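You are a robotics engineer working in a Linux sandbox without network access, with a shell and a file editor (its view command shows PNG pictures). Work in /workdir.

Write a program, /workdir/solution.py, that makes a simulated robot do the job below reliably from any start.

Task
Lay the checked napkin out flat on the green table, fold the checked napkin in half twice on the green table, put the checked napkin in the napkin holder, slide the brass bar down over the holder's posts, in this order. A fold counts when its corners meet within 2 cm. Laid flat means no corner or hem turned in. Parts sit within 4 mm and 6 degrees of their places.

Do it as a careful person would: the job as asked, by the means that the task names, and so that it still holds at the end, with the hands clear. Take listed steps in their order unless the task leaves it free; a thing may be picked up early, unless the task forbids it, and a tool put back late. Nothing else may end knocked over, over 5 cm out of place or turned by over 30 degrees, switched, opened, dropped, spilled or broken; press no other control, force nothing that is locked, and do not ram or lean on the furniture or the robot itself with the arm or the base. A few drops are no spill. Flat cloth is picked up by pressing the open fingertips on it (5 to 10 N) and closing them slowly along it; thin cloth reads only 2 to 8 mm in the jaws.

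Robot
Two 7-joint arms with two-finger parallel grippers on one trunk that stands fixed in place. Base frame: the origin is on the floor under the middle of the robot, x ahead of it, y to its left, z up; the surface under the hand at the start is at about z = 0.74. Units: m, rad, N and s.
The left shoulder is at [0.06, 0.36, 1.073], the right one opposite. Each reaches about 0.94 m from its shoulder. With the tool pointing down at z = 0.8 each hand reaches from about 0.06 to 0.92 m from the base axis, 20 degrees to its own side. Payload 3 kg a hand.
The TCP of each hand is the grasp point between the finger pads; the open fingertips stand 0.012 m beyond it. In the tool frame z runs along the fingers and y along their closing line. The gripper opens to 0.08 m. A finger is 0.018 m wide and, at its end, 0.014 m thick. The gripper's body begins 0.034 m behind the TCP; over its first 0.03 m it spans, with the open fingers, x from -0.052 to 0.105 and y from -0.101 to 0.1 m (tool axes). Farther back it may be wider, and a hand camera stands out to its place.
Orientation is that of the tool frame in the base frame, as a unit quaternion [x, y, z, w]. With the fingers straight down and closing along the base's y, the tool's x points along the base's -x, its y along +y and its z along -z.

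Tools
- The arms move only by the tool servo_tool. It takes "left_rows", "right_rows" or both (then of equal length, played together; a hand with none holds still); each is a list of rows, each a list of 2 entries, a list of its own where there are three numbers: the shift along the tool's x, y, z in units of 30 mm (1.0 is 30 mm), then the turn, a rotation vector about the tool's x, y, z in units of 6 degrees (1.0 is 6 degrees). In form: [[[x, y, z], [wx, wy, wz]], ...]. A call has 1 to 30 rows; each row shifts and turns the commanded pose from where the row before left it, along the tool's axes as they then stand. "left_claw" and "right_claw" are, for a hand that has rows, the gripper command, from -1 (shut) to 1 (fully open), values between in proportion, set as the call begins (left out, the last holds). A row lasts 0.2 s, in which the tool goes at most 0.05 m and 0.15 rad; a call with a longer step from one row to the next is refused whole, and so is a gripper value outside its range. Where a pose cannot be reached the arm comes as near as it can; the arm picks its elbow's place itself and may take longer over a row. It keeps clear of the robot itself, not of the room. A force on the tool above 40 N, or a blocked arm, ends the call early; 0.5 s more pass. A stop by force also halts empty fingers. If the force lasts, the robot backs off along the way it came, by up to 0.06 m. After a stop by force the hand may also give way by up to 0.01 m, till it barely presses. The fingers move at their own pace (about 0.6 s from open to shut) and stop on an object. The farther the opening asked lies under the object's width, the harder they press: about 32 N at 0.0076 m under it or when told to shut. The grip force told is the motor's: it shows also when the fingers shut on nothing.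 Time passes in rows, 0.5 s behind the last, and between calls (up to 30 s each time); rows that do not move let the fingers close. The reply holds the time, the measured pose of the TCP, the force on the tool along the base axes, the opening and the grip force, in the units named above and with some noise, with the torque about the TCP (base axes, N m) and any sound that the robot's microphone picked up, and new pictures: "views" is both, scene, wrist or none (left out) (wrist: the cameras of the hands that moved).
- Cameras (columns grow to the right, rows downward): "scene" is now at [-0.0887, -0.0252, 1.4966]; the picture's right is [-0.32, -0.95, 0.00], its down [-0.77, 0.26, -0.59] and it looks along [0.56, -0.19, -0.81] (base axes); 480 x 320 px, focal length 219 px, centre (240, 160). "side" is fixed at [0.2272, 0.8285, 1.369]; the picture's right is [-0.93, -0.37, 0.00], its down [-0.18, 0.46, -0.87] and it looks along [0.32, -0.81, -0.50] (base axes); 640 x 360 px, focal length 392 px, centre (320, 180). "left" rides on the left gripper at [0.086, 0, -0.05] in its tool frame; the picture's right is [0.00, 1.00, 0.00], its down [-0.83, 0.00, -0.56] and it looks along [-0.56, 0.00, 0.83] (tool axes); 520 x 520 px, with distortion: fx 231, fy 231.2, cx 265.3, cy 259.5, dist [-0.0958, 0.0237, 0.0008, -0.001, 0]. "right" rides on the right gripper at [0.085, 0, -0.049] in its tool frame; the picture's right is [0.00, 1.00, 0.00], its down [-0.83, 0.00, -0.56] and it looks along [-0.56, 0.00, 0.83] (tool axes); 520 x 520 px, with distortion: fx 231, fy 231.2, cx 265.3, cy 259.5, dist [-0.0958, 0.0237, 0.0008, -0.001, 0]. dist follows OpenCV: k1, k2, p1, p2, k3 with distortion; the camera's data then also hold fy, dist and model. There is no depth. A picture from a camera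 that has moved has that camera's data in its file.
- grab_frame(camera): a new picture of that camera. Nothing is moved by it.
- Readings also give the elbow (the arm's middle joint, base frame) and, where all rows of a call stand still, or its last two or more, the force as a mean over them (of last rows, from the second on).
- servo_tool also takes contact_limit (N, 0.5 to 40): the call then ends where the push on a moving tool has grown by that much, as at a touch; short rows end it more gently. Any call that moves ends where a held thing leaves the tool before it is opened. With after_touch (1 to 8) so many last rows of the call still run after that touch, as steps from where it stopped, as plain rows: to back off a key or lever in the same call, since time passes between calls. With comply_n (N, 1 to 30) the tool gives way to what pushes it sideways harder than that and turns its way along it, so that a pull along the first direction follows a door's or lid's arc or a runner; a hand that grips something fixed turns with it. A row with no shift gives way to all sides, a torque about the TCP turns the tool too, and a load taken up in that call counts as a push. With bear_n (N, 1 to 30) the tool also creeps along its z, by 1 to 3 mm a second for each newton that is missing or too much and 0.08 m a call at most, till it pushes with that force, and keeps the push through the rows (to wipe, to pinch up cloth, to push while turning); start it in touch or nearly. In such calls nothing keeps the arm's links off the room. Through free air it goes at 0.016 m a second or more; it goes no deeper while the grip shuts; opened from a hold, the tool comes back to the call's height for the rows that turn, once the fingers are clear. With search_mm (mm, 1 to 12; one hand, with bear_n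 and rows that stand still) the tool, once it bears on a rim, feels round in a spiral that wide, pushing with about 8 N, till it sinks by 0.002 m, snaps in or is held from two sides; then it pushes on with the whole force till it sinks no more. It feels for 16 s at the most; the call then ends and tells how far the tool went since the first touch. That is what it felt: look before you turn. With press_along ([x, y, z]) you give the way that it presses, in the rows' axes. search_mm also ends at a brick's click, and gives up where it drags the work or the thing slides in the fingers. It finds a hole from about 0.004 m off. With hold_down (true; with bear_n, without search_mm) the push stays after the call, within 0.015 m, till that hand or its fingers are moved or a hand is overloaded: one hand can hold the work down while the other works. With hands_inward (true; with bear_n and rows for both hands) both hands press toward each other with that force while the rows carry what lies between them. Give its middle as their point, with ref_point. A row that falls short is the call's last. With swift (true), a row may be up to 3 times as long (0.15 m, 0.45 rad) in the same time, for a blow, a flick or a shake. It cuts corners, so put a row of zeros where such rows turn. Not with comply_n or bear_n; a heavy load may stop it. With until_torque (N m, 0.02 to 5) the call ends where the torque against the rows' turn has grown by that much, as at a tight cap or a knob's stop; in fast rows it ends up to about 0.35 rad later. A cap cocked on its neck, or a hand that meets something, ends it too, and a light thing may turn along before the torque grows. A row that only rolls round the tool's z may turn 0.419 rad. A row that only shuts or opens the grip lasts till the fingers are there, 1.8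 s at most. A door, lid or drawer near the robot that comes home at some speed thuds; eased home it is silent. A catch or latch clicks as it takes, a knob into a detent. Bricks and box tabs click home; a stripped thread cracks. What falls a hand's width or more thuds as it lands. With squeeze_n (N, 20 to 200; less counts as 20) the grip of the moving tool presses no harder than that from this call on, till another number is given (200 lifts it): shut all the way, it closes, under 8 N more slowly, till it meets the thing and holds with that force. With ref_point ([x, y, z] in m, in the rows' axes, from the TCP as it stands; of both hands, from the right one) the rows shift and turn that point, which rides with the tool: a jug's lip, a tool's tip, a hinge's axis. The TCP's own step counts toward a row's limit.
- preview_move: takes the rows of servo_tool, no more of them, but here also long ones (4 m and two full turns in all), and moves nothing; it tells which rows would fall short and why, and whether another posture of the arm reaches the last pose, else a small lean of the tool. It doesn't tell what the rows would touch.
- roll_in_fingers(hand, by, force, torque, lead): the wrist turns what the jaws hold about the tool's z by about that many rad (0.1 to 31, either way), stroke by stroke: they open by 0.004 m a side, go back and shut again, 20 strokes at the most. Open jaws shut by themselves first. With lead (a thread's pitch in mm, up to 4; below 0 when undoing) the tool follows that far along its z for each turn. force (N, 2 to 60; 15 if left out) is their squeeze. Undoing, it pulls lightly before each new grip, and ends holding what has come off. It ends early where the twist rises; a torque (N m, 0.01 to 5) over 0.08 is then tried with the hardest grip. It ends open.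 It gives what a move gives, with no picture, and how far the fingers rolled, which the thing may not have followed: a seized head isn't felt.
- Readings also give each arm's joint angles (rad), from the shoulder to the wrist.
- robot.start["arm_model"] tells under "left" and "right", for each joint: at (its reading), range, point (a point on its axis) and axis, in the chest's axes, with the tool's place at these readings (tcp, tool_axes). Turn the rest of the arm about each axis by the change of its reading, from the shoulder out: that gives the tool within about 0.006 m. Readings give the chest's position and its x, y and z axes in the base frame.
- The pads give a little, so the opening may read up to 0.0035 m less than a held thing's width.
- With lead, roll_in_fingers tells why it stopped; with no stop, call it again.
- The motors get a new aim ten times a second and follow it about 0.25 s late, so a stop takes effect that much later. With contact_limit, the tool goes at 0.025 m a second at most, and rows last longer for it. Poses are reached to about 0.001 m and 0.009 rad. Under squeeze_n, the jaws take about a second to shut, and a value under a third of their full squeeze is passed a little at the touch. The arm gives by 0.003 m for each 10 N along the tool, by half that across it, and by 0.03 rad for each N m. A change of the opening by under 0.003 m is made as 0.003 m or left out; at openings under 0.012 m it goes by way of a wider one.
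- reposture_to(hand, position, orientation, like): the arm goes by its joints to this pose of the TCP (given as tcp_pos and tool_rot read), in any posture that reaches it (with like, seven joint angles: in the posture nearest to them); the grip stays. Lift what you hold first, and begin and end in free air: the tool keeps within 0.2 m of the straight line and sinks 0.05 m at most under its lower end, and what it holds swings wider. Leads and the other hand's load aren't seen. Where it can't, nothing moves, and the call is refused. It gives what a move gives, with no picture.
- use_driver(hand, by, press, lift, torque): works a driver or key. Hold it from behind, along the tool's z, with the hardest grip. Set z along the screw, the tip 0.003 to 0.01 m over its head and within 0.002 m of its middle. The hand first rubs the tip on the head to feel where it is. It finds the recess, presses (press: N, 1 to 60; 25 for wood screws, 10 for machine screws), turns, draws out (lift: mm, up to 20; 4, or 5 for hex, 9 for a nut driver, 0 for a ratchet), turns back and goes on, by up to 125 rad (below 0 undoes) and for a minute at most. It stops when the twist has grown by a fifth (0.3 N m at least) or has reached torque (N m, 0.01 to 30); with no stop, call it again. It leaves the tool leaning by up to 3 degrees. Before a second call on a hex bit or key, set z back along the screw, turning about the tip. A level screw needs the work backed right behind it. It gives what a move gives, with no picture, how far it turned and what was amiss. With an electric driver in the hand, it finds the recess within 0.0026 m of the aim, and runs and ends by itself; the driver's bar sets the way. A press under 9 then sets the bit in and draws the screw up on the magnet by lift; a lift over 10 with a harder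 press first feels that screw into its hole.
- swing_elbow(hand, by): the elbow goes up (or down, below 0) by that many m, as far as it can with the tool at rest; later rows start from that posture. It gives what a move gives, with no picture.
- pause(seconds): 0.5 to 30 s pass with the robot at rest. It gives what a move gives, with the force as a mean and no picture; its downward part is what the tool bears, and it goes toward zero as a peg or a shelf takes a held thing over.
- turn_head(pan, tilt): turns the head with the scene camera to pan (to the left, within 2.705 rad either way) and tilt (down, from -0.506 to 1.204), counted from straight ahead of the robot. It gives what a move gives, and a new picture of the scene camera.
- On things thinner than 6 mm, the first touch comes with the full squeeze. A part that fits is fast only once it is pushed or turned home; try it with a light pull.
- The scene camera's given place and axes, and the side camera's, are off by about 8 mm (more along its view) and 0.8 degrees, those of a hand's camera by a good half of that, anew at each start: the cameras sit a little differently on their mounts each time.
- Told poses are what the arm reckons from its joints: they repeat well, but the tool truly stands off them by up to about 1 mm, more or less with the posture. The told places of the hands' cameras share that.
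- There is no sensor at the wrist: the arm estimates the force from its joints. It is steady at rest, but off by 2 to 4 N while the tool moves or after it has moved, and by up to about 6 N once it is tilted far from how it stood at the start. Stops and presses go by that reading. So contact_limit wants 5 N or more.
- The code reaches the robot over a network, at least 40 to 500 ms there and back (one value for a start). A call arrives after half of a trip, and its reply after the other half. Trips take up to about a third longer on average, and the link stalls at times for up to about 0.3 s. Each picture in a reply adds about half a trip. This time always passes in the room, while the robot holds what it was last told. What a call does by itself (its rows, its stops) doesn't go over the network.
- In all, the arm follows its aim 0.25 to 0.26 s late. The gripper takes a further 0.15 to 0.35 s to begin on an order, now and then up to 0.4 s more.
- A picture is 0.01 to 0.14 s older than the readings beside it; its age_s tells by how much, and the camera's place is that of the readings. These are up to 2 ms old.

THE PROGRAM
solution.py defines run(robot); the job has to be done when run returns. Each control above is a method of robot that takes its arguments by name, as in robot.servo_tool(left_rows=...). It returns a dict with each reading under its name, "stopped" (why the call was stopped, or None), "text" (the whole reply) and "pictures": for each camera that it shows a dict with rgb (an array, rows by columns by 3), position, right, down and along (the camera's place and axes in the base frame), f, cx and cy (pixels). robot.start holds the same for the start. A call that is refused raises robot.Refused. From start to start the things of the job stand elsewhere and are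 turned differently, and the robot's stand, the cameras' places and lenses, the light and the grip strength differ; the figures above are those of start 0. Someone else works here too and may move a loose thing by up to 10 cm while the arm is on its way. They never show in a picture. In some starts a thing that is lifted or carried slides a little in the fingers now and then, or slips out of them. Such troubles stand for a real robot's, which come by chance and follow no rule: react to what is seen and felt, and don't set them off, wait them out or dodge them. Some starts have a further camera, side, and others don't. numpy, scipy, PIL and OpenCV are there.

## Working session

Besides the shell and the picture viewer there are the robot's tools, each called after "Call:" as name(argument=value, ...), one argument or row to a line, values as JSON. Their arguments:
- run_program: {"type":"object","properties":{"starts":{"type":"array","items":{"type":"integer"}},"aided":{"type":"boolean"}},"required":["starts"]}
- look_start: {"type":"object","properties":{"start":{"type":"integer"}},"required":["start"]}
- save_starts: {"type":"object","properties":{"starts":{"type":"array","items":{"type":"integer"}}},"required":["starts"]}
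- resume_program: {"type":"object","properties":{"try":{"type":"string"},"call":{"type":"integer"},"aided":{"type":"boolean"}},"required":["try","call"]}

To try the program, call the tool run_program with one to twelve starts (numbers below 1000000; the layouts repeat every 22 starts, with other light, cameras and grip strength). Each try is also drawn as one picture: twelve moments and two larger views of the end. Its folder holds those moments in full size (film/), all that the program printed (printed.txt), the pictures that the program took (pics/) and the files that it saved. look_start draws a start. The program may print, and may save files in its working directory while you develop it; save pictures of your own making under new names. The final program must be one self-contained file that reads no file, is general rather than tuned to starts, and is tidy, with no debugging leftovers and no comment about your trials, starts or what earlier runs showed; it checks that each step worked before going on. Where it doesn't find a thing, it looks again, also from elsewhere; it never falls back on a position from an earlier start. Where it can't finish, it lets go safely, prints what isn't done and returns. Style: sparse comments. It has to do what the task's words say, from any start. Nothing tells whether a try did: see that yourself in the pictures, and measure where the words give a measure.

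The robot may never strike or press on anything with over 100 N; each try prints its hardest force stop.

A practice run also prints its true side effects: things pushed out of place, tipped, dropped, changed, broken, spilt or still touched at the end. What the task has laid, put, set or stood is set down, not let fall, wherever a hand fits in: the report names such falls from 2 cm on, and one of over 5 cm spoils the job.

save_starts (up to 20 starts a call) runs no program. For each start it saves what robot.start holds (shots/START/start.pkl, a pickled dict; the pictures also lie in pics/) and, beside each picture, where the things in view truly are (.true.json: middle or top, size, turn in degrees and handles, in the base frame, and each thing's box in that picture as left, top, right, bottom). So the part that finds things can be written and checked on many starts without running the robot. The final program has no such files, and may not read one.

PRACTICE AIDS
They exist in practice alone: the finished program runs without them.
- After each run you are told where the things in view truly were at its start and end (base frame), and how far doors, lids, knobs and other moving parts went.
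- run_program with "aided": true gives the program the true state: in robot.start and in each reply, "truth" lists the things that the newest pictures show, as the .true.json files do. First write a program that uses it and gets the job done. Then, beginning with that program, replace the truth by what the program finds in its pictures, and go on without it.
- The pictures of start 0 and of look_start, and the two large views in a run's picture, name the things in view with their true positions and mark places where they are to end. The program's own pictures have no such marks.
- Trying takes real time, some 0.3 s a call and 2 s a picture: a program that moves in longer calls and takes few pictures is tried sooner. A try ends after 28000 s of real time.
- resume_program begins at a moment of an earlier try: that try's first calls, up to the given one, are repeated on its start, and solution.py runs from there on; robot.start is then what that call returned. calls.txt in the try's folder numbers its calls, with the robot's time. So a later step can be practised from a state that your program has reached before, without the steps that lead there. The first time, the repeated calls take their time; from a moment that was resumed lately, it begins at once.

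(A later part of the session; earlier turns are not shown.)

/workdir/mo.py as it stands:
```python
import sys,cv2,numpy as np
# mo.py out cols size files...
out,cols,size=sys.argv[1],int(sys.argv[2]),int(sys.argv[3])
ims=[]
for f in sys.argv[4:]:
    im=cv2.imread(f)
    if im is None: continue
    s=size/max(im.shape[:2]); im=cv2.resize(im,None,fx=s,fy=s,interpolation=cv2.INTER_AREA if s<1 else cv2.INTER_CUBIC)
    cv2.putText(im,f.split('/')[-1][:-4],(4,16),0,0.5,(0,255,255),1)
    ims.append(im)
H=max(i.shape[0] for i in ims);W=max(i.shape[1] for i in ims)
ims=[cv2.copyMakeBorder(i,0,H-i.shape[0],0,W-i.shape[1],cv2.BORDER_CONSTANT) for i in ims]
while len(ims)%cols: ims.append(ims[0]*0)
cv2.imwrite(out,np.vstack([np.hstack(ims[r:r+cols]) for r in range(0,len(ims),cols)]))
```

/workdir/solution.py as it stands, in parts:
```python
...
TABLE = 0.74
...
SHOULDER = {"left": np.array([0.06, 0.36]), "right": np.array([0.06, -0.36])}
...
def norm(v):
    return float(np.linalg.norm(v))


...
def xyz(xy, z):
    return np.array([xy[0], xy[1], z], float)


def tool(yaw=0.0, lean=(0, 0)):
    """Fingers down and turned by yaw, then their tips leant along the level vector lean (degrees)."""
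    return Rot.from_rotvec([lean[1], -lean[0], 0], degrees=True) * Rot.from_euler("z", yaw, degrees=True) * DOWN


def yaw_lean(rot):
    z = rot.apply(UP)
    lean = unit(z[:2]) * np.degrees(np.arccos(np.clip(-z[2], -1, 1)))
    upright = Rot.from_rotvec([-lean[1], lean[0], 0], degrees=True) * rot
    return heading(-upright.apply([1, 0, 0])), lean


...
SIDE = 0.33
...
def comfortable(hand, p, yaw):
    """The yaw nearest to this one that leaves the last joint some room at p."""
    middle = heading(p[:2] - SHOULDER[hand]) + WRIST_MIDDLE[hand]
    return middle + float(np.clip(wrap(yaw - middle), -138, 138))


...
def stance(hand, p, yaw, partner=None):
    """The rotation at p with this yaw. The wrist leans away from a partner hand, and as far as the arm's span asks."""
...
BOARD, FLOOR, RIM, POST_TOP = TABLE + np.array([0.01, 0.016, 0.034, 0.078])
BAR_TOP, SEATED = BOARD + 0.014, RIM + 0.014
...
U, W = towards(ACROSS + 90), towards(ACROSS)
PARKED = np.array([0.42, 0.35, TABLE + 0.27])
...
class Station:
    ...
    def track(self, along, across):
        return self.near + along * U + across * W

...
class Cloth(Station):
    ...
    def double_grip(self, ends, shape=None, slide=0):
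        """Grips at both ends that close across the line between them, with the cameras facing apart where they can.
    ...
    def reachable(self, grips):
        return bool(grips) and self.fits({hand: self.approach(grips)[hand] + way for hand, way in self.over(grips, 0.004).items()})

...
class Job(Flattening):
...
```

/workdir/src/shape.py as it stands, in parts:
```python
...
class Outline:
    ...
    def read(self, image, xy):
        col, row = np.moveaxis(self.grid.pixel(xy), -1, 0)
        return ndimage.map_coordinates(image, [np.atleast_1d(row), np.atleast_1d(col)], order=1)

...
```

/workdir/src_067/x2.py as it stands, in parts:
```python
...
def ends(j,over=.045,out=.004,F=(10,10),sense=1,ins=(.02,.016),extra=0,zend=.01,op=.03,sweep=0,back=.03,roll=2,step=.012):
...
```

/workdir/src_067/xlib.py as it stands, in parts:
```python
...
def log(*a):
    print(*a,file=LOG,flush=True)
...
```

```bash
cd /workdir/src; cat x2.py xlib.py guard.py mk.py q.sh seq.py mo.py; cat parts.py
```

```text
import os
def variant():
    q=open('/workdir/queue.txt').read().strip().split('\n')
    for i,l in enumerate(q):
        try: os.close(os.open('/workdir/locks/%d'%i,os.O_CREAT|os.O_EXCL))
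        except FileExistsError: continue
        log('=== VARIANT',l); return l
    return q[-1]
NS=[0]
def snap(b,tag,h='left'):
    v=b.view(h); cv2.imwrite('s%02d_%s.png'%(NS[0],tag),v.rgb.astype(np.uint8)[230:480,140:390,::-1]); NS[0]+=1
def second(j):
    sh=j.survey(); edge,inward=j.far_edge(sh); return j.fold_over(sh,j.edge_grips(edge,inward,TAB),edge,inward)
def rel0(j,tag,o,u,w):
    b=j.bot; b.view('right'); n=thing(b,'checked napkin'); f=lambda p:(np.c_[[u,w,[0,0]],UP]@(p-xyz(o,TABLE))*1000).round().astype(int).tolist()
    if n: log('   AT',tag,*[f(np.array(p)) for p in n['own_corners']],'tips',f(b.tips('left')),b.gap('left'),b.gap('right'))
def rel(j,tag):
    b=j.bot; b.view('right'); n=thing(b,'checked napkin')
    if n: k=np.array(n['own_corners']); log('   REL',tag,*[(np.c_[[U,W,[0,0]],UP]@(p-b.tips('right'))*1000).round() for p in k],b.gap('left'),b.gap('right'))
def run(robot):
    j=Job(robot); j.holder=(np.array([.441,-.019,RIM]),90); j.bar=(np.array([.277,-.019,BAR_TOP]),90); j.front=.2; j.near=np.array([.293,-.351])
    j.bot.mount['right']=np.array([.004,.001,-.003,-.002,.004,-.009]); j.napkin=np.array([.46,-.364])
    exec(variant(),globals(),dict(j=j,b=j.bot))
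def edge_at(j,sh,side):
    c=j.corners(sh); l,r=c[:2] if side=='near' else c[:1:-1]; w=unit(r-l); u=left_of(w)*(1 if side=='near' else -1)
    return [sh.inside(p,u,0) for p in (l+.02*w,r-.016*w)],u
def take(j,side='far',reach=.053,F=10,back=True,out=.004,every=2,step=.012):
    b=j.bot; sh=j.survey(); edge,u=edge_at(j,sh,side); w=unit(edge[1]-edge[0]); a=heading(w)
    xy=[p+(reach-out)/2*u for p in edge]; g=j.double_grip(xy); log('yaws',[yaw_lean(r) for _,r in g.values()])
    n=[0]
    def each(b,gap):
        n[0]+=1
        if n[0]%every==0 or gap==0: snap(b,'L%.3f'%gap); snap(b,'R%.3f'%gap,'right'); gaps(b,'%.3f'%gap,False)
    DEV['each']=each
    if not j.pinch(g,np.arange(reach+out,.012,-step),F,u,.0022): return
    snap(b,'Llift'); snap(b,'Rlift','right'); p=edge[0]+reach*u
    j.carry([(p+.06*u,.15,a),(p+.1*u,.2,a)],.025); gaps(b,'hang')
    j.lay(j.abreast([(p+s*u,z,a) for s,z in ((.1,.165),(.085,.145),(.04,.11),(-.02,.059),(-.036,.034),(-.042,.016))]),.02); gaps(b,'laid')
    j.let_go(HANDS,.03); j.napkin=np.mean(edge,0)+.04*u; j.is_folded(j.survey(),SIDE/2)
def apex(j,reach=.055,out=.002,F=10):
    b=j.bot; sh=j.survey(); c=j.corners(sh); u=unit(c[0]-c[2]); e=sh.inside(c[2],u,0); xy=e+(reach-out)/2*u
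    g={'right':j.single_grip(xy,heading(u))}; rot=g['right'][1]; b.move({'left':(xyz(xy+.25*left_of(-u),TABLE+.14),tool(heading(-u)-90,35*-left_of(-u)))})
    if not j.pinch(g,np.arange(reach+out,.012,-.012),F,u,.0022): return
    snap(b,'Rlift','right'); p=e+reach*u; way=lambda l:{'right':[(tip_at(p+s*u,TABLE+z,rot),rot) for s,z in l]}
    b.move(way(((.07,.15),(.12,.26))),step=.025); b.call('pause',seconds=1); gaps(b,'hang'); b.call('grab_frame',camera='left'); b.call('grab_frame',camera='scene')
    j.lay(way(((.13,.21),(.11,.18),(.05,.13),(-.02,.07),(-.05,.034),(-.06,.016))),.02); gaps(b,'laid')
    j.let_go(['right'],.03); j.napkin=e+.06*u; j.is_folded(j.survey(),SIDE/2)
def rev(j,on=.012,opening=.073,F=10,Fr=8,L=.115,step=.012,more=.007):
    b=j.bot; sh=j.survey(); edge,u=edge_at(j,sh,'far'); w=unit(edge[1]-edge[0]); a=heading(w)
    g=j.double_grip([p+(on+opening/2)*u for p in edge]); o=edge[0]
    def at(tag):
        b.view('right'); n=thing(b,'checked napkin'); f=lambda p:(np.c_[[u,w,[0,0]],UP]@(p-xyz(o,TABLE))*1000).round().astype(int).tolist()
        k=np.array(n['own_corners']); log('   AT',tag,*[f(k[i]) for i in (1,0,3,2)],'tips',f(b.tips('left')),'top',n['top_z'],'max %.0f'%max(1000*norm((p-q)[:2]) for p in k for q in k))
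    at('start'); DEV['each']=lambda b,gap:gap or at('shut')
    if not j.pinch(g,np.arange(opening,.012,-step),F,u,.0022): return
    snap(b,'Llift'); snap(b,'Rlift','right'); p=o+(on+opening)*u
    j.carry([(p+.03*u,.08,a),(p+.08*u,.17,a)],.025); at('hang')
    j.lay(j.abreast([(p+s*u,z,a) for s,z in ((.08,L+.01),(.075,L-.012),(.04,L-.025),(0,L-.055),(-.04,.03),(-.07,.016))]),.015); at('laid')
    g={h:(b.tips(h)[:2],b.rot(h)) for h in HANDS}; b.move(j.over(g,.008),step=.004); b.move(j.over(g,.005-.00025*Fr),step=.003); st(b,'down'); snap(b,'Ldown')
    last=.005
    for op in np.linspace(.005,min(opening+more,.08),7)[1:]:
        b.shift(HANDS,*np.outer((.3,.7,1,1),xyz(u,0))*(op-last)/2,**claws(HANDS,op)); last=op
        if abs(op-.043)<.006: snap(b,'Lhalf')
    st(b,'opened'); snap(b,'Lopen'); at('open')
    b.shift(HANDS,.05*UP); j.napkin=np.mean(edge,0)+.08*u; j.is_folded(j.survey(),SIDE/2); at('end')

import time,pickle
np.set_printoptions(precision=3,suppress=True,linewidth=250,legacy='1.25')
T0=time.time()
DEV=dict(moves=80,real=2400,bar=False,each=lambda b,g:0)
LOG=open('log.txt','w')
def log(*a):
    print(*a,file=LOG,flush=True)
def thing(b,name):
    return next((t for t in b.s.get('truth',None) or [] if t['name']==name and 'centre' in t),None)
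def st(b,tag):
    log(tag,'t%.0f'%b.s['t'],*[f"| {h[0]} {b.pos(h)} Fz{b.force(h)[2]} g{b.gap(h)} {b.s[h+'_grip_force']}" for h in HANDS if norm(b.pos(h)-PARKED)>.02])
def corners(b):
    n=thing(b,'checked napkin')
    if n: log('     K call',NCALL[0],'real %.0f'%(time.time()-T0),n['own_corners'],n['lies_open'],'top',n['top_z'])
    else: log('     K call',NCALL[0],'real %.0f'%(time.time()-T0),'[[]] 0 top')
def gaps(b,tag,look=True):
    if 'truth' not in b.s: return
    if look: b.view('right')
    n=thing(b,'checked napkin')
    if n:
        k=np.array(n['own_corners']); u=np.c_[[U,W,[0,0]],UP]; near=[(i,m) for i in range(4) for m in range(i) if norm(k[i]-k[m])<.12]
        log('   GAPS',tag,'max %.0f'%max([0]+[1000*norm((k[i]-k[m])[:2]) for i,m in near]),*['%d%d%s'%(i,m,(u@(k[i]-k[m])*1000).round().astype(int).tolist()) for i,m in near],'top',n['top_z'],'at',n['centre'][:2])
def miss(b,name,pose):
    t=thing(b,name)
    return t and np.r_[(pose[0]-t['centre'])[:2]*1000,(pose[0][2]-t['centre'][2])*1000,wrap(pose[1]-t['yaw'],180)].round(1)
def bar_off(b):
    if 'truth' not in b.s: return
    b.view('right'); t,h=thing(b,'brass bar'),thing(b,'napkin holder')
    return t and h and (np.subtract(t['centre'],h['centre'])*1000,wrap(t['yaw']-h['yaw'],90))
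_call=Bot.call
NCALL=[0]
def _logged(self,name,**a):
    r=_call(self,name,**a); NCALL[0]+=1
    extra=[l for l in r['text'].split('\n') if not l.startswith(('t:','left_','right_','chest','head','left joints allow','right joints allow','stops so far'))]
    if extra and name!='grab_frame': log('   !!',NCALL[0],name,r['t'],' / '.join(extra)[:220])
    return r
Bot.call=_logged
NPIC=[0]
def draw(o,tips=(),tag='',extra=()):
    if not o.found: return
    im=o.rgb.clip(0,255).astype(np.uint8).copy()
    for t in tips:
        c=tuple(o.grid.pixel(t['at']).round().astype(int).tolist())
        cv2.circle(im,c,4,(0,0,255) if t['score']>.3 else (255,255,0),1); cv2.putText(im,'%.0f'%(100*t['score']),(c[0]+5,c[1]),0,.6,(0,0,0),2)
    for p in extra: cv2.drawMarker(im,tuple(o.grid.pixel(p).round().astype(int).tolist()),(0,255,255),0,13,2)
    r,c=o.grid.pixel(o.centre)[::-1]
    im=cv2.getRectSubPix(im,(380,380),(float(c),float(r)))
    cv2.imwrite('d%02d_%s.png'%(NPIC[0],tag),im[:,:,::-1]); NPIC[0]+=1
NKEEP=[0]
def keep(b,view,tag):
    pickle.dump(dict({k:(v.astype(np.uint8) if k=='rgb' else v) for k,v in view.__dict__.items()},truth=b.s.get('truth')),open('k%02d_%s.pkl'%(NKEEP[0],tag),'wb')); NKEEP[0]+=1
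_run=run
def run(robot):
    import traceback
    try: _run(robot)
    except Exception: log('CRASH',traceback.format_exc()); print('CRASH')


BOARD, FLOOR, RIM, POST_TOP = TABLE + np.array([0.01, 0.016, 0.034, 0.078])
BAR_TOP, SEATED = BOARD + 0.014, RIM + 0.014
INSIDE, POST = 0.103, 0.114
LYING = np.array([0.02, 0.02, 0.005, 0.003, 0.003, 0.1])
HELD = np.array([0.005, 0.003, 0.001, 0.003, 0.05, 0.002])


def level(degrees):
    return Rot.from_euler("z", degrees, degrees=True)


def walnut(red, blue, light):
    return np.clip((red - 0.28) / 0.1, 0, 1) * np.clip((1 - light) / 0.3, 0, 1)


def brass(red, blue, light):
    return np.maximum(np.clip((-0.25 - blue) / 0.2, 0, 1) * (light > 0.35) * (red < 0.55), np.clip((light - 1.2) / 0.2, 0, 1))


def rectangle(length, width, span=0.4, sunk=0.0):
    """Points on the ends and the sides of a face that has its length along x, each with its outward normal."""
    ends = [((s * length / 2, y, 0), (s, 0, 0)) for s in (-1, 1) for y in np.linspace(-0.45, 0.45, int(width / 0.005)) * width]
    return ends + [((x, s * width / 2, -sunk), (0, s, 0)) for s in (-1, 1) for x in np.linspace(-span, span, 40) * length]


def hole(x):
    return [(xyz((x, 0) + 0.0056 * towards(a), 0), xyz(-towards(a), 0)) for a in range(0, 360, 20)]


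class Part:
    """A rigid thing, known by the edges of its top face, its colour, and the colour steps that show its edges."""

    def __init__(self, edges, likeness, steps):
        self.points, self.normals = np.array(edges).transpose(1, 0, 2)
        self.likeness, self.steps = likeness, np.array(steps).T

    def probe(self, view, pos, rot, offsets):
        places = pos + (self.points + np.reshape(offsets, (-1, 1, 1)) * self.normals) @ rot.as_matrix().T
        return (places,) + view.sample(places)

    def sight(self, view, pos, rot, reach):
        """Rays in the camera's axes to the edges found near the part's own, and their weights."""
        offsets = np.linspace(-reach, reach, 2 * int(reach / 0.0002) + 1)
        places, rgb, seen = self.probe(view, pos, rot, offsets)
        change = np.linalg.norm(ndimage.gaussian_filter1d(rgb / view.table @ self.steps, 3, axis=0, order=1).clip(0), axis=2)
        change *= seen.all(0) * (1 - 0.4 * (offsets[:, None] / reach) ** 2)
        return (places[change.argmax(0), np.arange(len(self.points))] - view.p) @ view.R, np.minimum(change.max(0) / 0.008, 1)

    def misses(self, view, sighting, pos, rot):
        rays, camera = rot.inv().apply(sighting[0] @ view.R.T), rot.inv().apply(view.p - pos)
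        return sighting[1] * ((camera + rays * (self.points - camera)[:, 2:] / rays[:, 2:] - self.points) * self.normals).sum(1)

    def fit(self, view, pos, rot, slack, reaches=(0.008, 0.004, 0.002)):
        """Refines a pose, which may be off by slack in its own shifts and turns; also tells how well each edge point agrees."""
        def pose(x):
            return pos + rot.apply((x * slack)[:3]), rot * Rot.from_rotvec((x * slack)[3:])
        x = np.zeros(6)
        for reach in reaches:
            sighting = self.sight(view, *pose(x), reach)
            x = optimize.least_squares(lambda x: np.r_[np.arcsinh(self.misses(view, sighting, *pose(x)) * 4 / reach), x], x).x
        return pose(x) + (sighting[1] * (abs(self.misses(view, sighting, *pose(x))) < 0.001),)

    def find(self, view, low, high):
        """The middle of the top face and the heading of its length, if the part lies in view between these heights."""
        grid, half = Grid(view.p, 0.9, 0.004), self.points.max(0)
        x, y = (np.indices((81, 81)) - 40) * grid.res
        guesses, found = [], [(0, None, None)]
        for z in np.arange(low, high, 0.008):
            rgb, seen = view.sample(grid.at(z))
            likeness = seen * self.likeness(*view.tints(rgb))
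            for angle in range(0, 180, 3):
                c, s = towards(angle)
                out = np.maximum(abs(c * x + s * y) - half[0], abs(c * y - s * x) - half[1])
                within, around = (out < 0) & (out > -0.01), (out > 0) & (out < 0.01)
                score = cv2.filter2D(likeness, -1, within / within.sum() - around / around.sum(), borderType=cv2.BORDER_CONSTANT)
                guesses.append((score.max(), xyz(grid.xy.reshape(-1, 2)[score.argmax()], z), angle))
        for _, pos, angle in sorted(guesses, key=lambda guess: -guess[0])[:8]:
            pos, rot, agrees = self.fit(view, pos, level(angle), LYING)
            within, around = self.likeness(*view.tints(self.probe(view, pos, rot, (-0.003, 0.003))[1])).mean(1)
            if low < pos[2] < high:
                found.append((agrees.mean() * (within - around), pos, wrap(heading(rot.apply([1, 0, 0])) - 90, 180) + 90))
        score, pos, angle = max(found, key=lambda entry: entry[0])
        log('   part %.2f %.2f' % (max(g[0] for g in guesses), score), pos, angle)  #dev
        return (pos, angle) if score > 0.35 else None


ANY_STEP = np.r_[np.eye(3), -np.eye(3)] / 3
HOLDER = Part(rectangle(0.249, 0.226, sunk=0.007), walnut, [(-0.58, 1, 0)])
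BAR = Part(rectangle(0.258, 0.026) + hole(-POST) + hole(POST), brass, ANY_STEP)
BAR_END = Part([edge for edge in rectangle(0.257, 0.025, span=0.48) + hole(-POST) if edge[0][0] < -0.1], brass, ANY_STEP)


def find_holder_in(view):
    leeway = 0.009 if view.adjusted else 0.025
    return HOLDER.find(view, RIM - leeway, RIM + leeway)


def find_bar_in(view):
    return BAR.find(view, TABLE + 0.008, POST_TOP + 0.02)


def find_held_bar(view, pos, rot):
    """The pose of the bar's top face, by the end and the hole next to the camera, if it lies near this pose."""
    def contrast(pose):
        rgb = BAR_END.probe(view, *pose, (-0.0008, 0.0008))[1]
        return np.minimum(np.linalg.norm(np.diff(np.log(rgb + 10), axis=0), axis=2), 0.6).mean()
    guesses = [(pos + rot.apply([x, y, 0]), rot * Rot.from_euler("y", pitch, degrees=True))
               for x in np.arange(-0.025, 0.0251, 0.001) for y in (-0.001, 0, 0.001) for pitch in range(-12, 13, 2)]
    pose = BAR_END.fit(view, *max(guesses, key=contrast), HELD, (0.003, 0.002, 0.001))[:2]
    log('   contrast %.2f' % contrast(pose))  #dev
    return pose if contrast(pose) > 0.45 else None


def find_mount(views, pos, angle):
    """How the camera sits off its told place, from views of the holder out of different poses of the hand."""
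    found = [(view, find_holder_in(view.adjust(np.zeros(6)))) for view in views]
    sightings = [(view, HOLDER.sight(view, pose[0], level(pose[1]), 0.002)) for view, pose in found if pose and abs(pose[1] - angle) < 5]
    if len(sightings) < 3:
        return None

    def misses(x):
        pose = xyz(pos[:2] + x[6:8], RIM), level(angle + np.degrees(x[8]))
        terms = [0.5 * np.arcsinh(HOLDER.misses(view.adjust(x[:6]), sighting, *pose) / 0.001) for view, sighting in sightings]
        return np.concatenate(terms + [x[:6] / [0.004, 0.004, 0.008, 0.008, 0.008, 0.008]])
    return optimize.least_squares(misses, np.zeros(9), x_scale=0.005).x[:6]cat: mk.py: No such file or directory
cat: q.sh: No such file or directory
cat: seq.py: No such file or directory
cat: mo.py: No such file or directory
```

```bash
cd /workdir; ls; cat mk.py q.sh seq.py mo.py bs.sh; ls tries | tail -20; ls tries/079_start0 | head -50
```

```text
__pycache__
bs.sh
dev.py
ed.py
fake.py
feat.pkl
last.sh
lastn.sh
lk.py
locks
lv.py
mk.py
mk.sh
mo.py
mont.py
mounts44.npy
old
pics
pin.py
q.sh
queue.txt
rep.sh
runs
seq.py
sheet.py
shots
solution.py
src
src_011
src_016
src_021
src_044
src_051
src_067
start0
sum.py
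surv.pkl
t1.py
t10.py
t11.py
t12.py
t2.py
t3.py
t4.py
t5.py
t6.py
t7.py
t8.py
t9.py
v
# mk.py [final | key=value ...]
import sys,re,py_compile
final=sys.argv[1:]==['final']
parts=['base','vis','shape','hands','parts']+([] if final else ['xlib'])+['station','cloth','job']
out=[]
for p in parts:
    for l in open(f'/workdir/src/{p}.py'):
        if final and '#dev=' in l: l=re.match(' *',l).group()+l.split('#dev=')[1]
        elif final and '#dev' in l: continue
        out.append(l)
s=''.join(out)
if not final:
    for a in sys.argv[1:]:
        if '=' in a: s+='DEV.update(%s)\n'%a
        else: s+=open(f'/workdir/src/{a}.py').read()
open('/workdir/solution.py','w').write(s); py_compile.compile('/workdir/solution.py',doraise=True)
# q.sh 'variant' ...
rm -rf /workdir/locks; mkdir /workdir/locks; printf '%s\n' "$@" > /workdir/queue.txt
import sys,glob,re,os
for d in sorted(glob.glob('/workdir/runs/'+sys.argv[1]+'*'),key=lambda d:int(d.split('start')[-1])):
    L=open(d+'/log.txt').read(); op=re.findall(r'K call (\d+) real (\d+) .*\]\] ([\d.]+) top',L)
    acts=[re.sub(r'[-\d.]+$','',os.path.basename(f)[4:-4]) for f in sorted(glob.glob(d+'/d[0-9]*.png'))]
    print(d.split('/')[-1][9:].ljust(3),' '.join('%s>%s'%(o[2][1:] if float(o[2])<1 else '1.',a[:5]) for o,a in zip(op,acts+['']*9)),'|real',op[-1][1],'prev',L.count('PREVIEW'),'!!',len(re.findall('!!(?!.*by as much)',L)),'TB' if 'Traceback' in open(d+'/printed.txt').read() else '')
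import sys,cv2,numpy as np
# mo.py out cols size files...
out,cols,size=sys.argv[1],int(sys.argv[2]),int(sys.argv[3])
ims=[]
for f in sys.argv[4:]:
    im=cv2.imread(f)
    if im is None: continue
    s=size/max(im.shape[:2]); im=cv2.resize(im,None,fx=s,fy=s,interpolation=cv2.INTER_AREA if s<1 else cv2.INTER_CUBIC)
    cv2.putText(im,f.split('/')[-1][:-4],(4,16),0,0.5,(0,255,255),1)
    ims.append(im)
H=max(i.shape[0] for i in ims);W=max(i.shape[1] for i in ims)
ims=[cv2.copyMakeBorder(i,0,H-i.shape[0],0,W-i.shape[1],cv2.BORDER_CONSTANT) for i in ims]
while len(ims)%cols: ims.append(ims[0]*0)
cv2.imwrite(out,np.vstack([np.hstack(ims[r:r+cols]) for r in range(0,len(ims),cols)]))
for d in $(ls -d /workdir/runs/$1* | sort -t t -k3 -n); do echo "${d##*start}: $(grep -E 'bar taken|left the tool|hover|bar down|bar drawn|FOUND brass|END|CRASH|contrast|passed its' $d/log.txt | sed -E 's/bar taken.* g([0-9.]+) ([0-9.]+)/T(\1)/; s/.*stopped in (row [0-9]+).*left the tool.*/SLIP/; s/.*passed its.*/FORCE/; s/ *hover (.*) \(array\(\[(.*)\]\).*/H[\2]/; s/bar down.*r \[.* ([0-9.]+) *\] Fz.*/D\1/; s/bar drawn.*/DRAWN/; s/FOUND brass.*\) (\[.*)/F\1/; s/contrast /c/' | tr '\n' ' ' | tr -s ' ')"; donels: cannot access 'tries': No such file or directory
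ls: cannot access 'tries/079_start0': No such file or directory
```

```bash
cd /workdir; python3 seq.py 079 | cut -c1-620; ls runs/079_start0 | tr '\n' ' '
```

```text
0   .22>trail .44>fetch .41>far .74>drag .76>near .84>drag .9>near .8>drag .9>far .86>drag .99>mid .51>FLAT .51>folde .51>folde .27>folde .24>folde |real 1069 prev 0 !! 7 
1   .25>trail .38>fetch .37>far .42>trail .5>trail .58>fetch .64>near .65>drag .74>fetch .76>near .7>far .68>drag .84>near .88>drag .97>fetch .94>near .84>drag .91>flip .83>drag .84>trail .4>fetch .41>trail .43>trail .57>trail .45>trail .5>trail .61>trail .63>trail .51>trail .36>fetch .43>far .49>near .66>drag .7>near .82>drag .94>near .81>drag .95>near .81>drag .93>flip .81>end |real 2567 prev 18 !! 31 
2   .26>trail .4>trail .43>fetch .43>far .83>drag .95>near .84>drag .96>far .87>drag .96>flip .85>drag .85>near .86>drag .96>near .75>drag .91>flip .76>drag .76>near .83>drag .97>far .89>drag .97>mid .49>FLAT .49>folde .49>folde .49>folde .49>folde .49>folde .49>folde .49>folde .43>trail .46>fetch .39>far .53>far .54>far .48>far .35>trail .53>far .5>fetch .72>near .71>drag .85>near .9>drag .86>far .96>drag .85>near |real 2750 prev 0 !! 6 
3   .29>trail .35>fetch .34>near .38>near .3>trail .36>trail .36>trail .31>diag .44>fetch .57>near .76>drag .83>near .82>drag .93>near .81>drag .91>flip .87>drag .89>far .87>drag .98>near .85>drag .94>far .79>drag .92>flip .74>drag .74>near .85>drag .97>near .84>drag .93>flip .74>drag .74>near .83>drag .95>far .87>drag .97>trail .57>diag .46>fetch .42>near .39>trail .53>end |real 2585 prev 1 !! 9 
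4   .26>trail .4>fetch .46>near .42>fetch .37>near .63>drag .62>near .76>drag .85>near .71>drag .87>fetch .82>flip .46>trail .52>trail .48>trail .53>fetch .51>far .61>fetch .72>near .74>drag .83>near .76>drag .87>near .76>drag .87>flip .73>drag .73>near .71>drag .86>fetch .85>flip .75>drag .76>near .77>drag .89>far .71>drag .85>trail .45>trail .45>fetch .54>near .75>drag .92>end |real 2562 prev 8 !! 32 
5   .27>trail .42>fetch .39>near .65>drag .67>near .7>drag .81>far .68>drag .8>near .76>drag .89>far .76>drag .93>near .81>drag .91>flip .84>drag .85>near .89>drag .98>near .88>drag .99>near .87>drag .98>flip .83>drag .86>near .73>drag .97>mid .51>FLAT .51>folde .51>folde .51>folde .51>folde .51>folde .51>folde .52>folde .45>trail .45>fetch .5>far .56>fetch .49>near .48>far .39>trail .44>trail .35>trail .31>trail .34>trail .29>trail .34>trail |real 2761 prev 0 !! 32 
6   .23>trail .31>trail .37>fetch .43>near .69>drag .7>trail .34>fetch .36>near .73>drag .74>near .85>drag .97>mid .5>FLAT .5>folde .5>folde .5>folde .5>folde .5>folde .5>folde .5>folde .37>trail .39>fetch .38>far .41>far .42>trail .23>trail .25>fetch .25>near .36>trail .34>trail .3>trail .36>trail .43>trail .31>trail .29>fetch .28>far .28>far .22>trail .27>fetch .24>far .26>far .36>far |real 2736 prev 0 !! 13 
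7   .29>trail .57>fetch .6>near .8>drag .87>trail .42>diag .42>fetch .39>near .31>trail .35>trail .5>diag .43>trail .48>fetch .46>near .51>near .45>far .61>drag .92>near .85>drag .97>mid .5>FLAT .5>folde .51>folde .5>folde .51>folde .51>folde .51>folde .51>folde .4>trail .44>fetch .42>far .48>near .37>far .32>trail .35>trail .33>fetch .34>near .46>trail .37>trail .33>trail |real 2748 prev 0 !! 24 
8   .27>trail .37>trail .35>trail .35>trail .45>fetch .53>near .68>drag .92>fetch .84>far .77>drag .89>flip .86>drag .86>near .83>drag .97>mid .51>FLAT .5>folde .51>folde .51>folde .51>folde .51>folde .51>folde .51>folde .37>trail .44>fetch .42>far .49>far .46>fetch .45>near .42>fetch .4>trail .4>fetch .53>trail .52>fetch .89>far .96>drag .75>mid .87>near .69>drag .86>far .8>drag .82>flip .84>drag .95>near .84>drag .98>far .5>drag .5>mid .49>FLAT .49>folde .49>folde .49>folde .49>folde .5>folde |real 2881 prev 7 !! 33 
9   .21>trail .3>trail .26>trail .22>trail .45>trail .54>fetch .47>near .61>drag .63>trail .57>fetch .59>far .84>drag .87>near .81>drag .94>far .64>drag .85>flip .71>drag .71>near .87>drag .98>mid .82>near .95>drag .84>far .89>drag .8>flip .81>drag .84>near .98>drag .74>mid .88>far .83>drag .84>flip .84>drag .98>near .5>drag .5>mid .5>FLAT .5>folde .5>folde .5>folde .5>folde .5>folde .36>folde .5>folde .52>trail .6>trail .84>fetch |real 2729 prev 0 !! 27 
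10  .28>trail .37>fetch .36>near .32>trail .48>fetch .54>far .63>drag .8>near .87>drag .97>far .85>drag .97>mid .5>FLAT .5>folde .5>folde .5>folde .5>folde .5>folde .5>folde .5>folde .4>trail .4>trail .37>fetch .31>near .44>trail .44>trail .38>trail .45>trail .39>trail .47>fetch .66>near .68>drag .82>near .85>drag .77>near .85>drag .75>near .86>drag .76>flip .75>drag .85>near .96>drag .82>far .95>drag .85>near .93>drag .8>flip .79>drag |real 2642 prev 0 !! 27 
11  .27>trail .28>trail .48>fetch .44>near .37>trail .3>fetch .32>far .73>drag .89>trail .44>fetch .58>near .59>far .85>drag .97>mid .87>near .98>drag .5>mid .5>FLAT .27>folde .22>folde |real 1591 prev 0 !! 4 
calls.txt d00_trail.png d01_fetch-0.6.png d02_far-1.7.png d03_drag.png d04_near3.3.png d05_drag.png d06_near0.4.png d07_drag.png d08_far3.0.png d09_drag.png d10_mid.png d11_FLAT.png d12_folded.png d13_folded.png d14_folded.png d15_folded.png d16_in.png film film.png k00_folded.pkl k01_folded.pkl k02_folded.pkl k03_folded.pkl k04_in.pkl k05_held.pkl k06_held.pkl log.txt pics printed.txt solution.py 
```

```bash
cd /workdir; grep -h "passed its" runs/079_start*/log.txt | cut -c1-250 | head -5; grep -h -i "hardest" runs/079_start*/*.txt | head -12 | cut -c1-200; echo; grep -B3 -A3 "passed its" runs/079_start2/log.txt | cut -c1-220 | head -50
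```

```text
   !! 211 servo_tool 415.5 stopped in row 1 (right hand): the force on the tool passed its limit at 40 N (the readings are from after the stop); the commanded pose is now the measured one
   !! 213 servo_tool 417.8 stopped in row 1 (right hand): the force on the tool passed its limit at 40 N (the readings are from after the stop); the commanded pose is now the measured one
   !! 108 servo_tool 219.0 stopped in row 1 (right hand): the force on the tool passed its limit at 40 N (the readings are from after the stop); the commanded pose is now the measured one
   !! 111 servo_tool 222.2 stopped in row 1 (right hand): the force on the tool passed its limit at 40 N (the readings are from after the stop); the commanded pose is now the measured one
   !! 342 servo_tool 671.7 stopped in row 2 (right hand): the force on the tool passed its limit at 40 N (the readings are from after the stop); the commanded pose is now the measured one

folded? 0.1707 0.3422 fill 0.960
   GAPS FOLDED max 22 10[19, 11, 24] 32[-6, 0, -8] top 0.765 at [0.486, -0.343]
   place 0.17
   !! 400 servo_tool 844.5 stopped in row 1 (right hand): the force on the tool passed its limit at 40 N (the readings are from after the stop); the commanded pose is now the measured one
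   !! 403 servo_tool 847.6 stopped in row 1 (right hand): the force on the tool passed its limit at 40 N (the readings are from after the stop); the commanded pose is now the measured one
touch6 [-1.] t848 | r [ 0.488 -0.344  0.754] Fz3.4 g0.0798 0.0
stroked t848 | r [ 0.488 -0.344  0.754] Fz7.8 g0.0798 0.0
     K call 407 real 1562 [[0.304, -0.365, 0.741], [0.326, -0.365, 0.765], [0.594, -0.195, 0.749], [0.589, -0.199, 0.741]] 0.49 top 0.765
folded? 0.1711 0.3415 fill 0.960
   GAPS FOLDED max 22 10[19, 11, 24] 32[-6, 1, -8] top 0.765 at [0.486, -0.343]
   place 0.17
   !! 412 servo_tool 864.7 stopped in row 1 (right hand): the force on the tool passed its limit at 40 N (the readings are from after the stop); the commanded pose is now the measured one
touch2 [1.] t866 | r [ 0.488 -0.344  0.754] Fz8.8 g0.0798 0.0
stroked t867 | r [ 0.487 -0.344  0.754] Fz7.8 g0.0798 0.2
     K call 417 real 1582 [[0.304, -0.365, 0.741], [0.326, -0.365, 0.765], [0.594, -0.196, 0.749], [0.589, -0.199, 0.741]] 0.49 top 0.765
--
folded? 0.1707 0.3418 fill 0.961
   GAPS FOLDED max 22 10[19, 11, 24] 32[-7, 0, -8] top 0.765 at [0.486, -0.343]
   place 0.17
   !! 435 servo_tool 903.6 stopped in row 1 (right hand): the force on the tool passed its limit at 40 N (the readings are from after the stop); the commanded pose is now the measured one
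touch6 [1.] t909 | r [ 0.489 -0.343  0.754] Fz17.5 g0.0798 0.5
stroked t910 | r [ 0.488 -0.343  0.754] Fz11.2 g0.0798 0.7
     K call 444 real 1655 [[0.303, -0.365, 0.741], [0.326, -0.365, 0.765], [0.594, -0.196, 0.749], [0.588, -0.199, 0.741]] 0.49 top 0.765
```

```bash
cd /workdir; cat > sel.py <<'E'
import sys,glob,re,os,cv2,numpy as np
# sel.py prefix lo hi out [skip]
lo,hi=float(sys.argv[2]),float(sys.argv[3]); ims=[]
for d in sorted(glob.glob('/workdir/runs/'+sys.argv[1]+'*'),key=lambda d:int(d.split('start')[-1])):
    L=open(d+'/log.txt').read(); op=re.findall(r'K call (\d+) real (\d+) .*\]\] ([\d.]+) top',L); k=0
    fs=sorted(glob.glob(d+'/d[0-9]*.png'))
    for o,f in zip(op,fs):
        if 'mid' in f or 'FLAT' in f: break
        if lo<=float(o[2])<=hi and k<3:
            im=cv2.imread(f)[20:360,20:360].copy(); cv2.putText(im,'s%s c%s %s'%(d.split('start')[-1],o[0],o[2]),(4,16),0,.55,(0,255,255),2); ims.append(im); k+=1
ims=ims[:20]
while len(ims)%5: ims.append(ims[0]*0)
cv2.imwrite(sys.argv[4],np.vstack([np.hstack(ims[r:r+5]) for r in range(0,len(ims),5)]))
E
python3 sel.py 079 0.87 1 v/a.png
```

```text
(no output)
```

View /workdir/v/a.png

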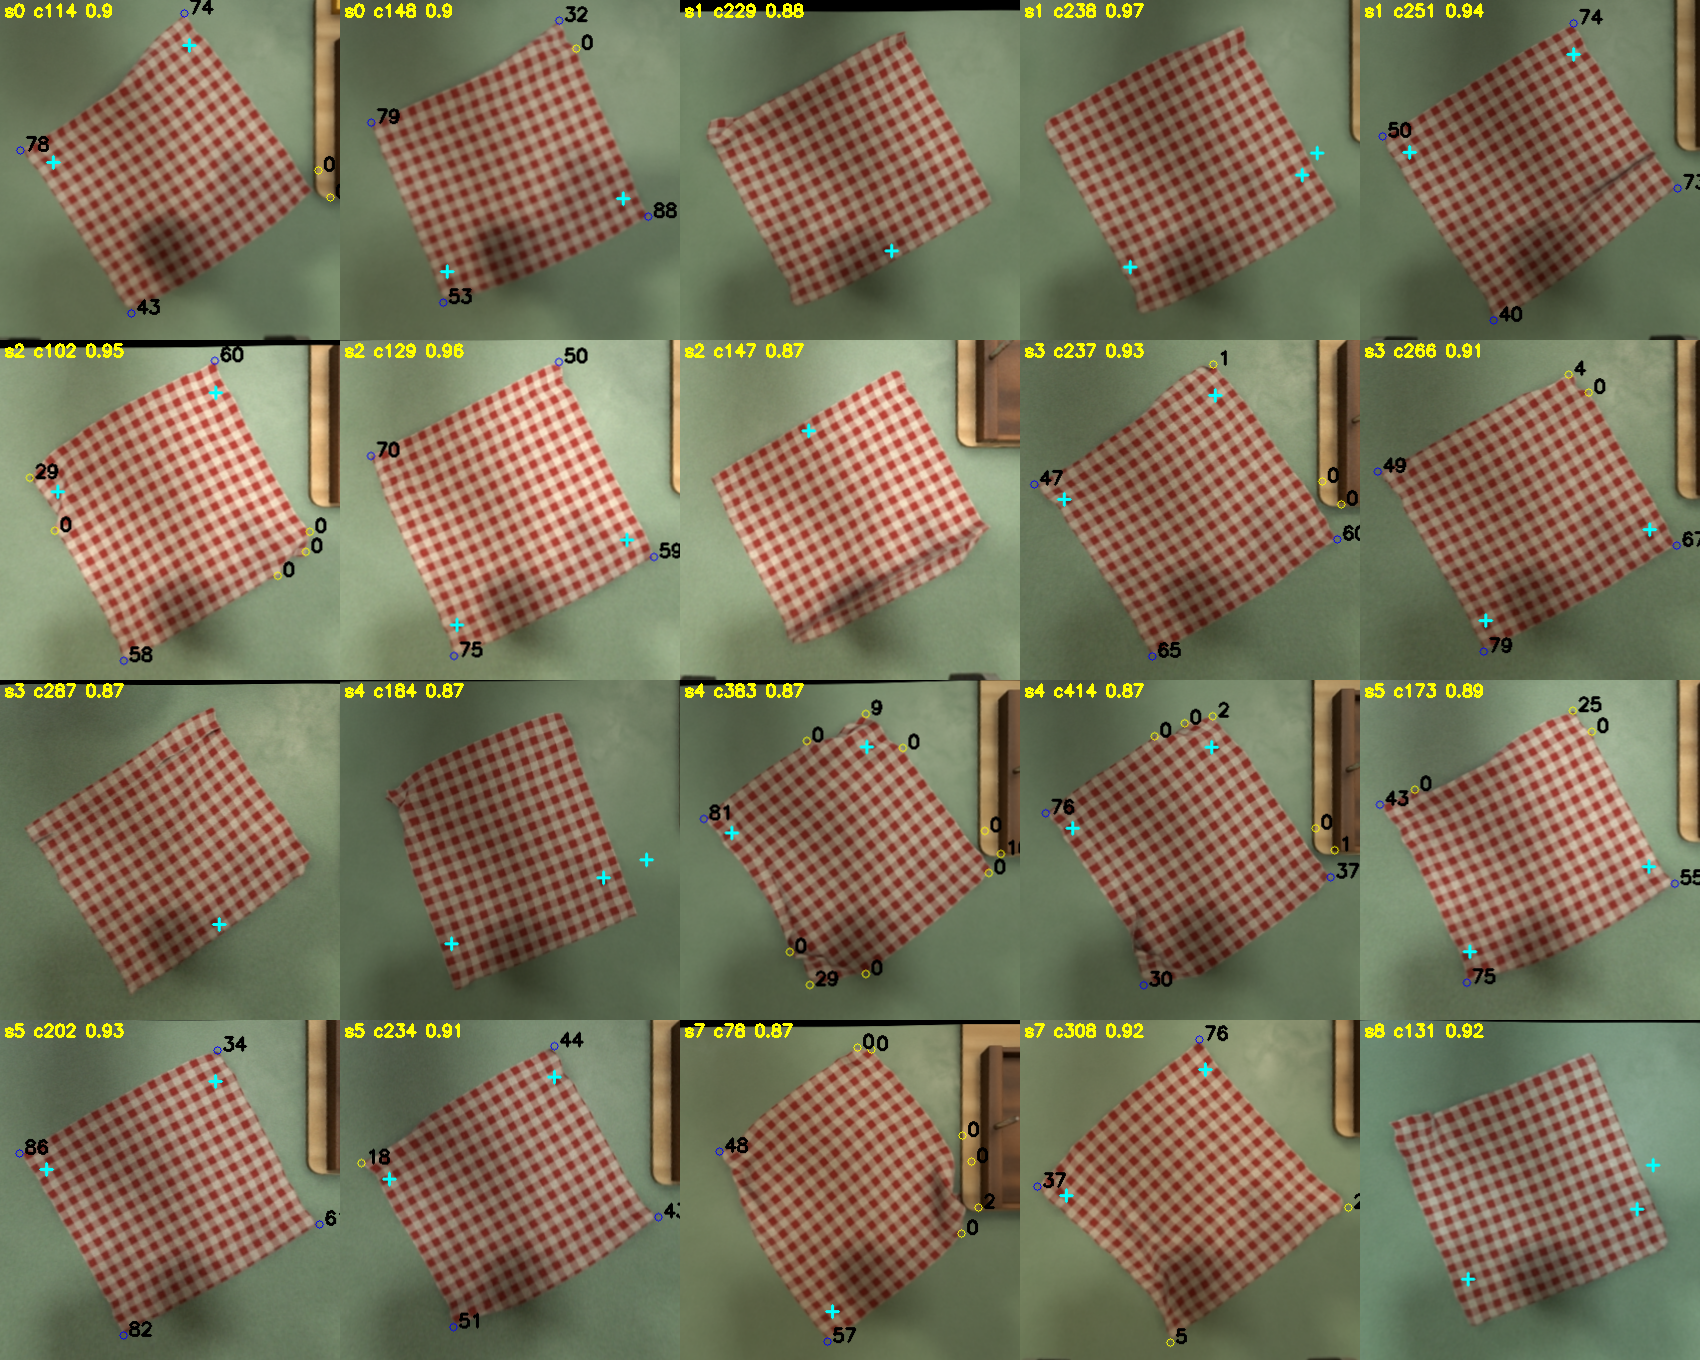

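```bash
cd /workdir; cat fake.py | head -40; grep -h -E "LAYOUT" runs/079_start*/log.txt; grep -h -E "place " runs/079_start*/log.txt | sort | uniq -c; grep -h "FOUND napkin" runs/079_start2/log.txt | head -3;  grep -h "FOUND brass" runs/079_start2/log.txt | head -1
```

```text
# smoke test: kinematic stand-in that replays saved survey pictures
from dev import *
import t10,traceback
os.chdir('/tmp'); G={}; exec(open('/workdir/solution.py').read(),G)
class Robot:
    class Refused(Exception): pass
    def __init__(s,start,pics):
        s.start=pickle.load(open(f'/workdir/shots/{start}/start.pkl','rb')); s.start['truth']=json.load(open(f'/workdir/shots/{start}/pics/000_scene.true.json'))['things']
        s.s={k:v for k,v in s.start.items() if k!='pictures'}; s.s.update(stopped=None,text=''); s.pics=pics; s.n=0
    def servo_tool(s,**a):
        for h in ('left','right'):
            if h+'_rows' in a:
                assert 1<=len(a[h+'_rows'])<=30
                p=np.array(s.s[h+'_tcp_pos']); r=Rot.from_quat(s.s[h+'_tool_rot'])
                for d,w in a[h+'_rows']: p=p+r.apply(np.array(d)*.03); r=r*Rot.from_rotvec(np.radians(6*np.array(w)))
                s.s[h+'_tcp_pos']=p; s.s[h+'_tool_rot']=r.as_quat(); s.s[h+'_contact_force']=[0,0,8 if p[2]<.756 else 0]
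                if h+'_claw' in a: s.s[h+'_finger_gap']=max(.002,.04*(a[h+'_claw']+1))
        return dict(s.s)
    def preview_move(s,**a): return dict(text='ok')
    def reposture_to(s,**a): return dict(s.s)
    def grab_frame(s,camera): return dict(s.s,pictures={camera:s.start['pictures'][camera]})
for run in sys.argv[1:]:
    views=[x[2] for x in t10.labelled(run)]; st=int(run.split('start')[-1].rstrip('*'))
    r=Robot(st,views); j=G['Job'](r); j.find_layout(); it=iter(views)
    def look(*a,**k):
        return next(it)
    j.look=look
    try: j.flatten(len(views)-1)
    except StopIteration: pass
    except Exception: traceback.print_exc()
os.system("grep -E 'tug|SURVEY' /tmp/log.txt | cut -c1-120 | head -50")
LAYOUT 0.24903124136999508 [ 0.293 -0.381]
LAYOUT 0.1991369173778307 [ 0.293 -0.402]
LAYOUT 0.25060796835451493 [ 0.293 -0.381]
LAYOUT 0.20039463290672996 [ 0.293 -0.403]
LAYOUT 0.19893619881823496 [ 0.293 -0.351]
LAYOUT 0.19863265125411192 [ 0.293 -0.352]
LAYOUT 0.20098836825875335 [ 0.293 -0.404]
LAYOUT 0.19942445166440845 [ 0.293 -0.403]
LAYOUT 0.24849475759515657 [ 0.293 -0.383]
LAYOUT 0.19852095979084614 [ 0.293 -0.354]
LAYOUT 0.25054043967051176 [ 0.293 -0.383]
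LAYOUT 0.19899972125455997 [ 0.293 -0.401]
     59    place 0.17
FOUND napkin holder (array([ 0.441, -0.023,  0.771]), 89.47950770166297) [ -1.1  -2.8 -13.1  -0.5]
FOUND napkin holder (array([ 0.441, -0.019,  0.774]), 90.10410746948182) [-0.6  1.3 -9.9  0.1]
FOUND brass bar (array([ 0.277, -0.019,  0.764]), 90.16959011859623) [-0.4  1.3  7.5  0.2]
```

```bash
cd /workdir; cat > t13.py <<'E'
import os,numpy as np
os.chdir('/tmp'); G={}; exec(open('/workdir/solution.py').read(),G); globals().update(G)
class R:
    class Refused(Exception): pass
    start=dict(left_tcp_pos=PARKED,left_tool_rot=tool(-60).as_quat(),right_tcp_pos=[.5,-.4,1.1],right_tool_rot=tool(0).as_quat())
    def preview_move(s,**a): return dict(text='ok')
for hx,hy in ((.442,-.02),(.442,-.07),(.492,-.02)):
    j=Job(R()); j.holder=(np.array([hx,hy,RIM]),90); j.bar=(np.array([hx-.164,hy,BAR_TOP]),90); j.front=hx-.243
    passing=j.holder[0][:2]+.214*W; j.near=passing+U*(.293-passing[0])/U[0]
    print(hx,hy,j.near)
    for along in (.24,.22,.2,.18):
        row=[]
        for across in (.085,.095,.105,.115,.125):
            edge=[j.track(along+SIDE/2,across+s) for s in (-.056,.067)]; ends=[p-.0215*U for p in edge]
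            yl=[comfortable('left',ends[0],y) for y in (-60,-240)]
            rot=stance('left',xyz(ends[0],TABLE+.012),yl[0],ends[1]); l=yaw_lean(rot)[1]
            g0=j.double_grip(ends); g1=j.double_grip(ends,slide=-.0255*U)
            row.append('r%.2f l%2.0f s%.2f %d%d%d'%(norm(ends[0]-SHOULDER['left']),norm(l),abs(rot.apply([0,1,0])[2]),bool(g0),bool(g1),bool(g0) and j.reachable(g0)))
        print(along,' | '.join(row))
E
python3 t13.py
```

```text
0.442 -0.02 [ 0.293 -0.353]
0.24 r0.80 l17 s0.00 101 | r0.81 l17 s0.00 101 | r0.82 l19 s0.00 101 | r0.83 l23 s0.00 101 | r0.84 l29 s0.00 000
0.22 r0.79 l17 s0.00 000 | r0.80 l17 s0.00 000 | r0.81 l17 s0.00 000 | r0.82 l21 s0.00 000 | r0.83 l26 s0.00 000
0.2 r0.79 l17 s0.00 000 | r0.80 l17 s0.00 000 | r0.81 l17 s0.00 000 | r0.82 l18 s0.00 000 | r0.82 l23 s0.00 000
0.18 r0.78 l17 s0.00 000 | r0.79 l17 s0.00 000 | r0.80 l17 s0.00 000 | r0.81 l17 s0.00 000 | r0.82 l21 s0.00 000
0.442 -0.07 [ 0.293 -0.403]
0.24 r0.83 l27 s0.00 101 | r0.84 l33 s0.00 000 | r0.85 l44 s0.00 000 | r0.86 l50 s0.18 000 | r0.87 l50 s0.18 000
0.22 r0.83 l24 s0.00 000 | r0.84 l29 s0.00 000 | r0.85 l37 s0.00 000 | r0.86 l50 s0.16 000 | r0.87 l50 s0.16 000
0.2 r0.82 l22 s0.00 000 | r0.83 l27 s0.00 000 | r0.84 l33 s0.00 000 | r0.85 l45 s0.14 000 | r0.86 l50 s0.15 000
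0.18 r0.82 l20 s0.00 000 | r0.83 l25 s0.00 000 | r0.84 l30 s0.00 000 | r0.85 l39 s0.00 000 | r0.86 l50 s0.13 000
0.492 -0.02 [ 0.293 -0.382]
0.24 r0.82 l19 s0.00 000 | r0.83 l24 s0.00 000 | r0.84 l29 s0.00 000 | r0.85 l37 s0.00 000 | r0.86 l50 s0.19 000
0.22 r0.81 l17 s0.00 000 | r0.82 l21 s0.00 000 | r0.83 l26 s0.00 000 | r0.84 l32 s0.00 000 | r0.85 l43 s0.00 000
0.2 r0.81 l17 s0.00 000 | r0.82 l19 s0.00 000 | r0.83 l24 s0.00 000 | r0.84 l29 s0.00 000 | r0.85 l37 s0.00 000
0.18 r0.80 l17 s0.00 000 | r0.81 l17 s0.00 000 | r0.82 l22 s0.00 000 | r0.83 l27 s0.00 000 | r0.84 l33 s0.00 000
```

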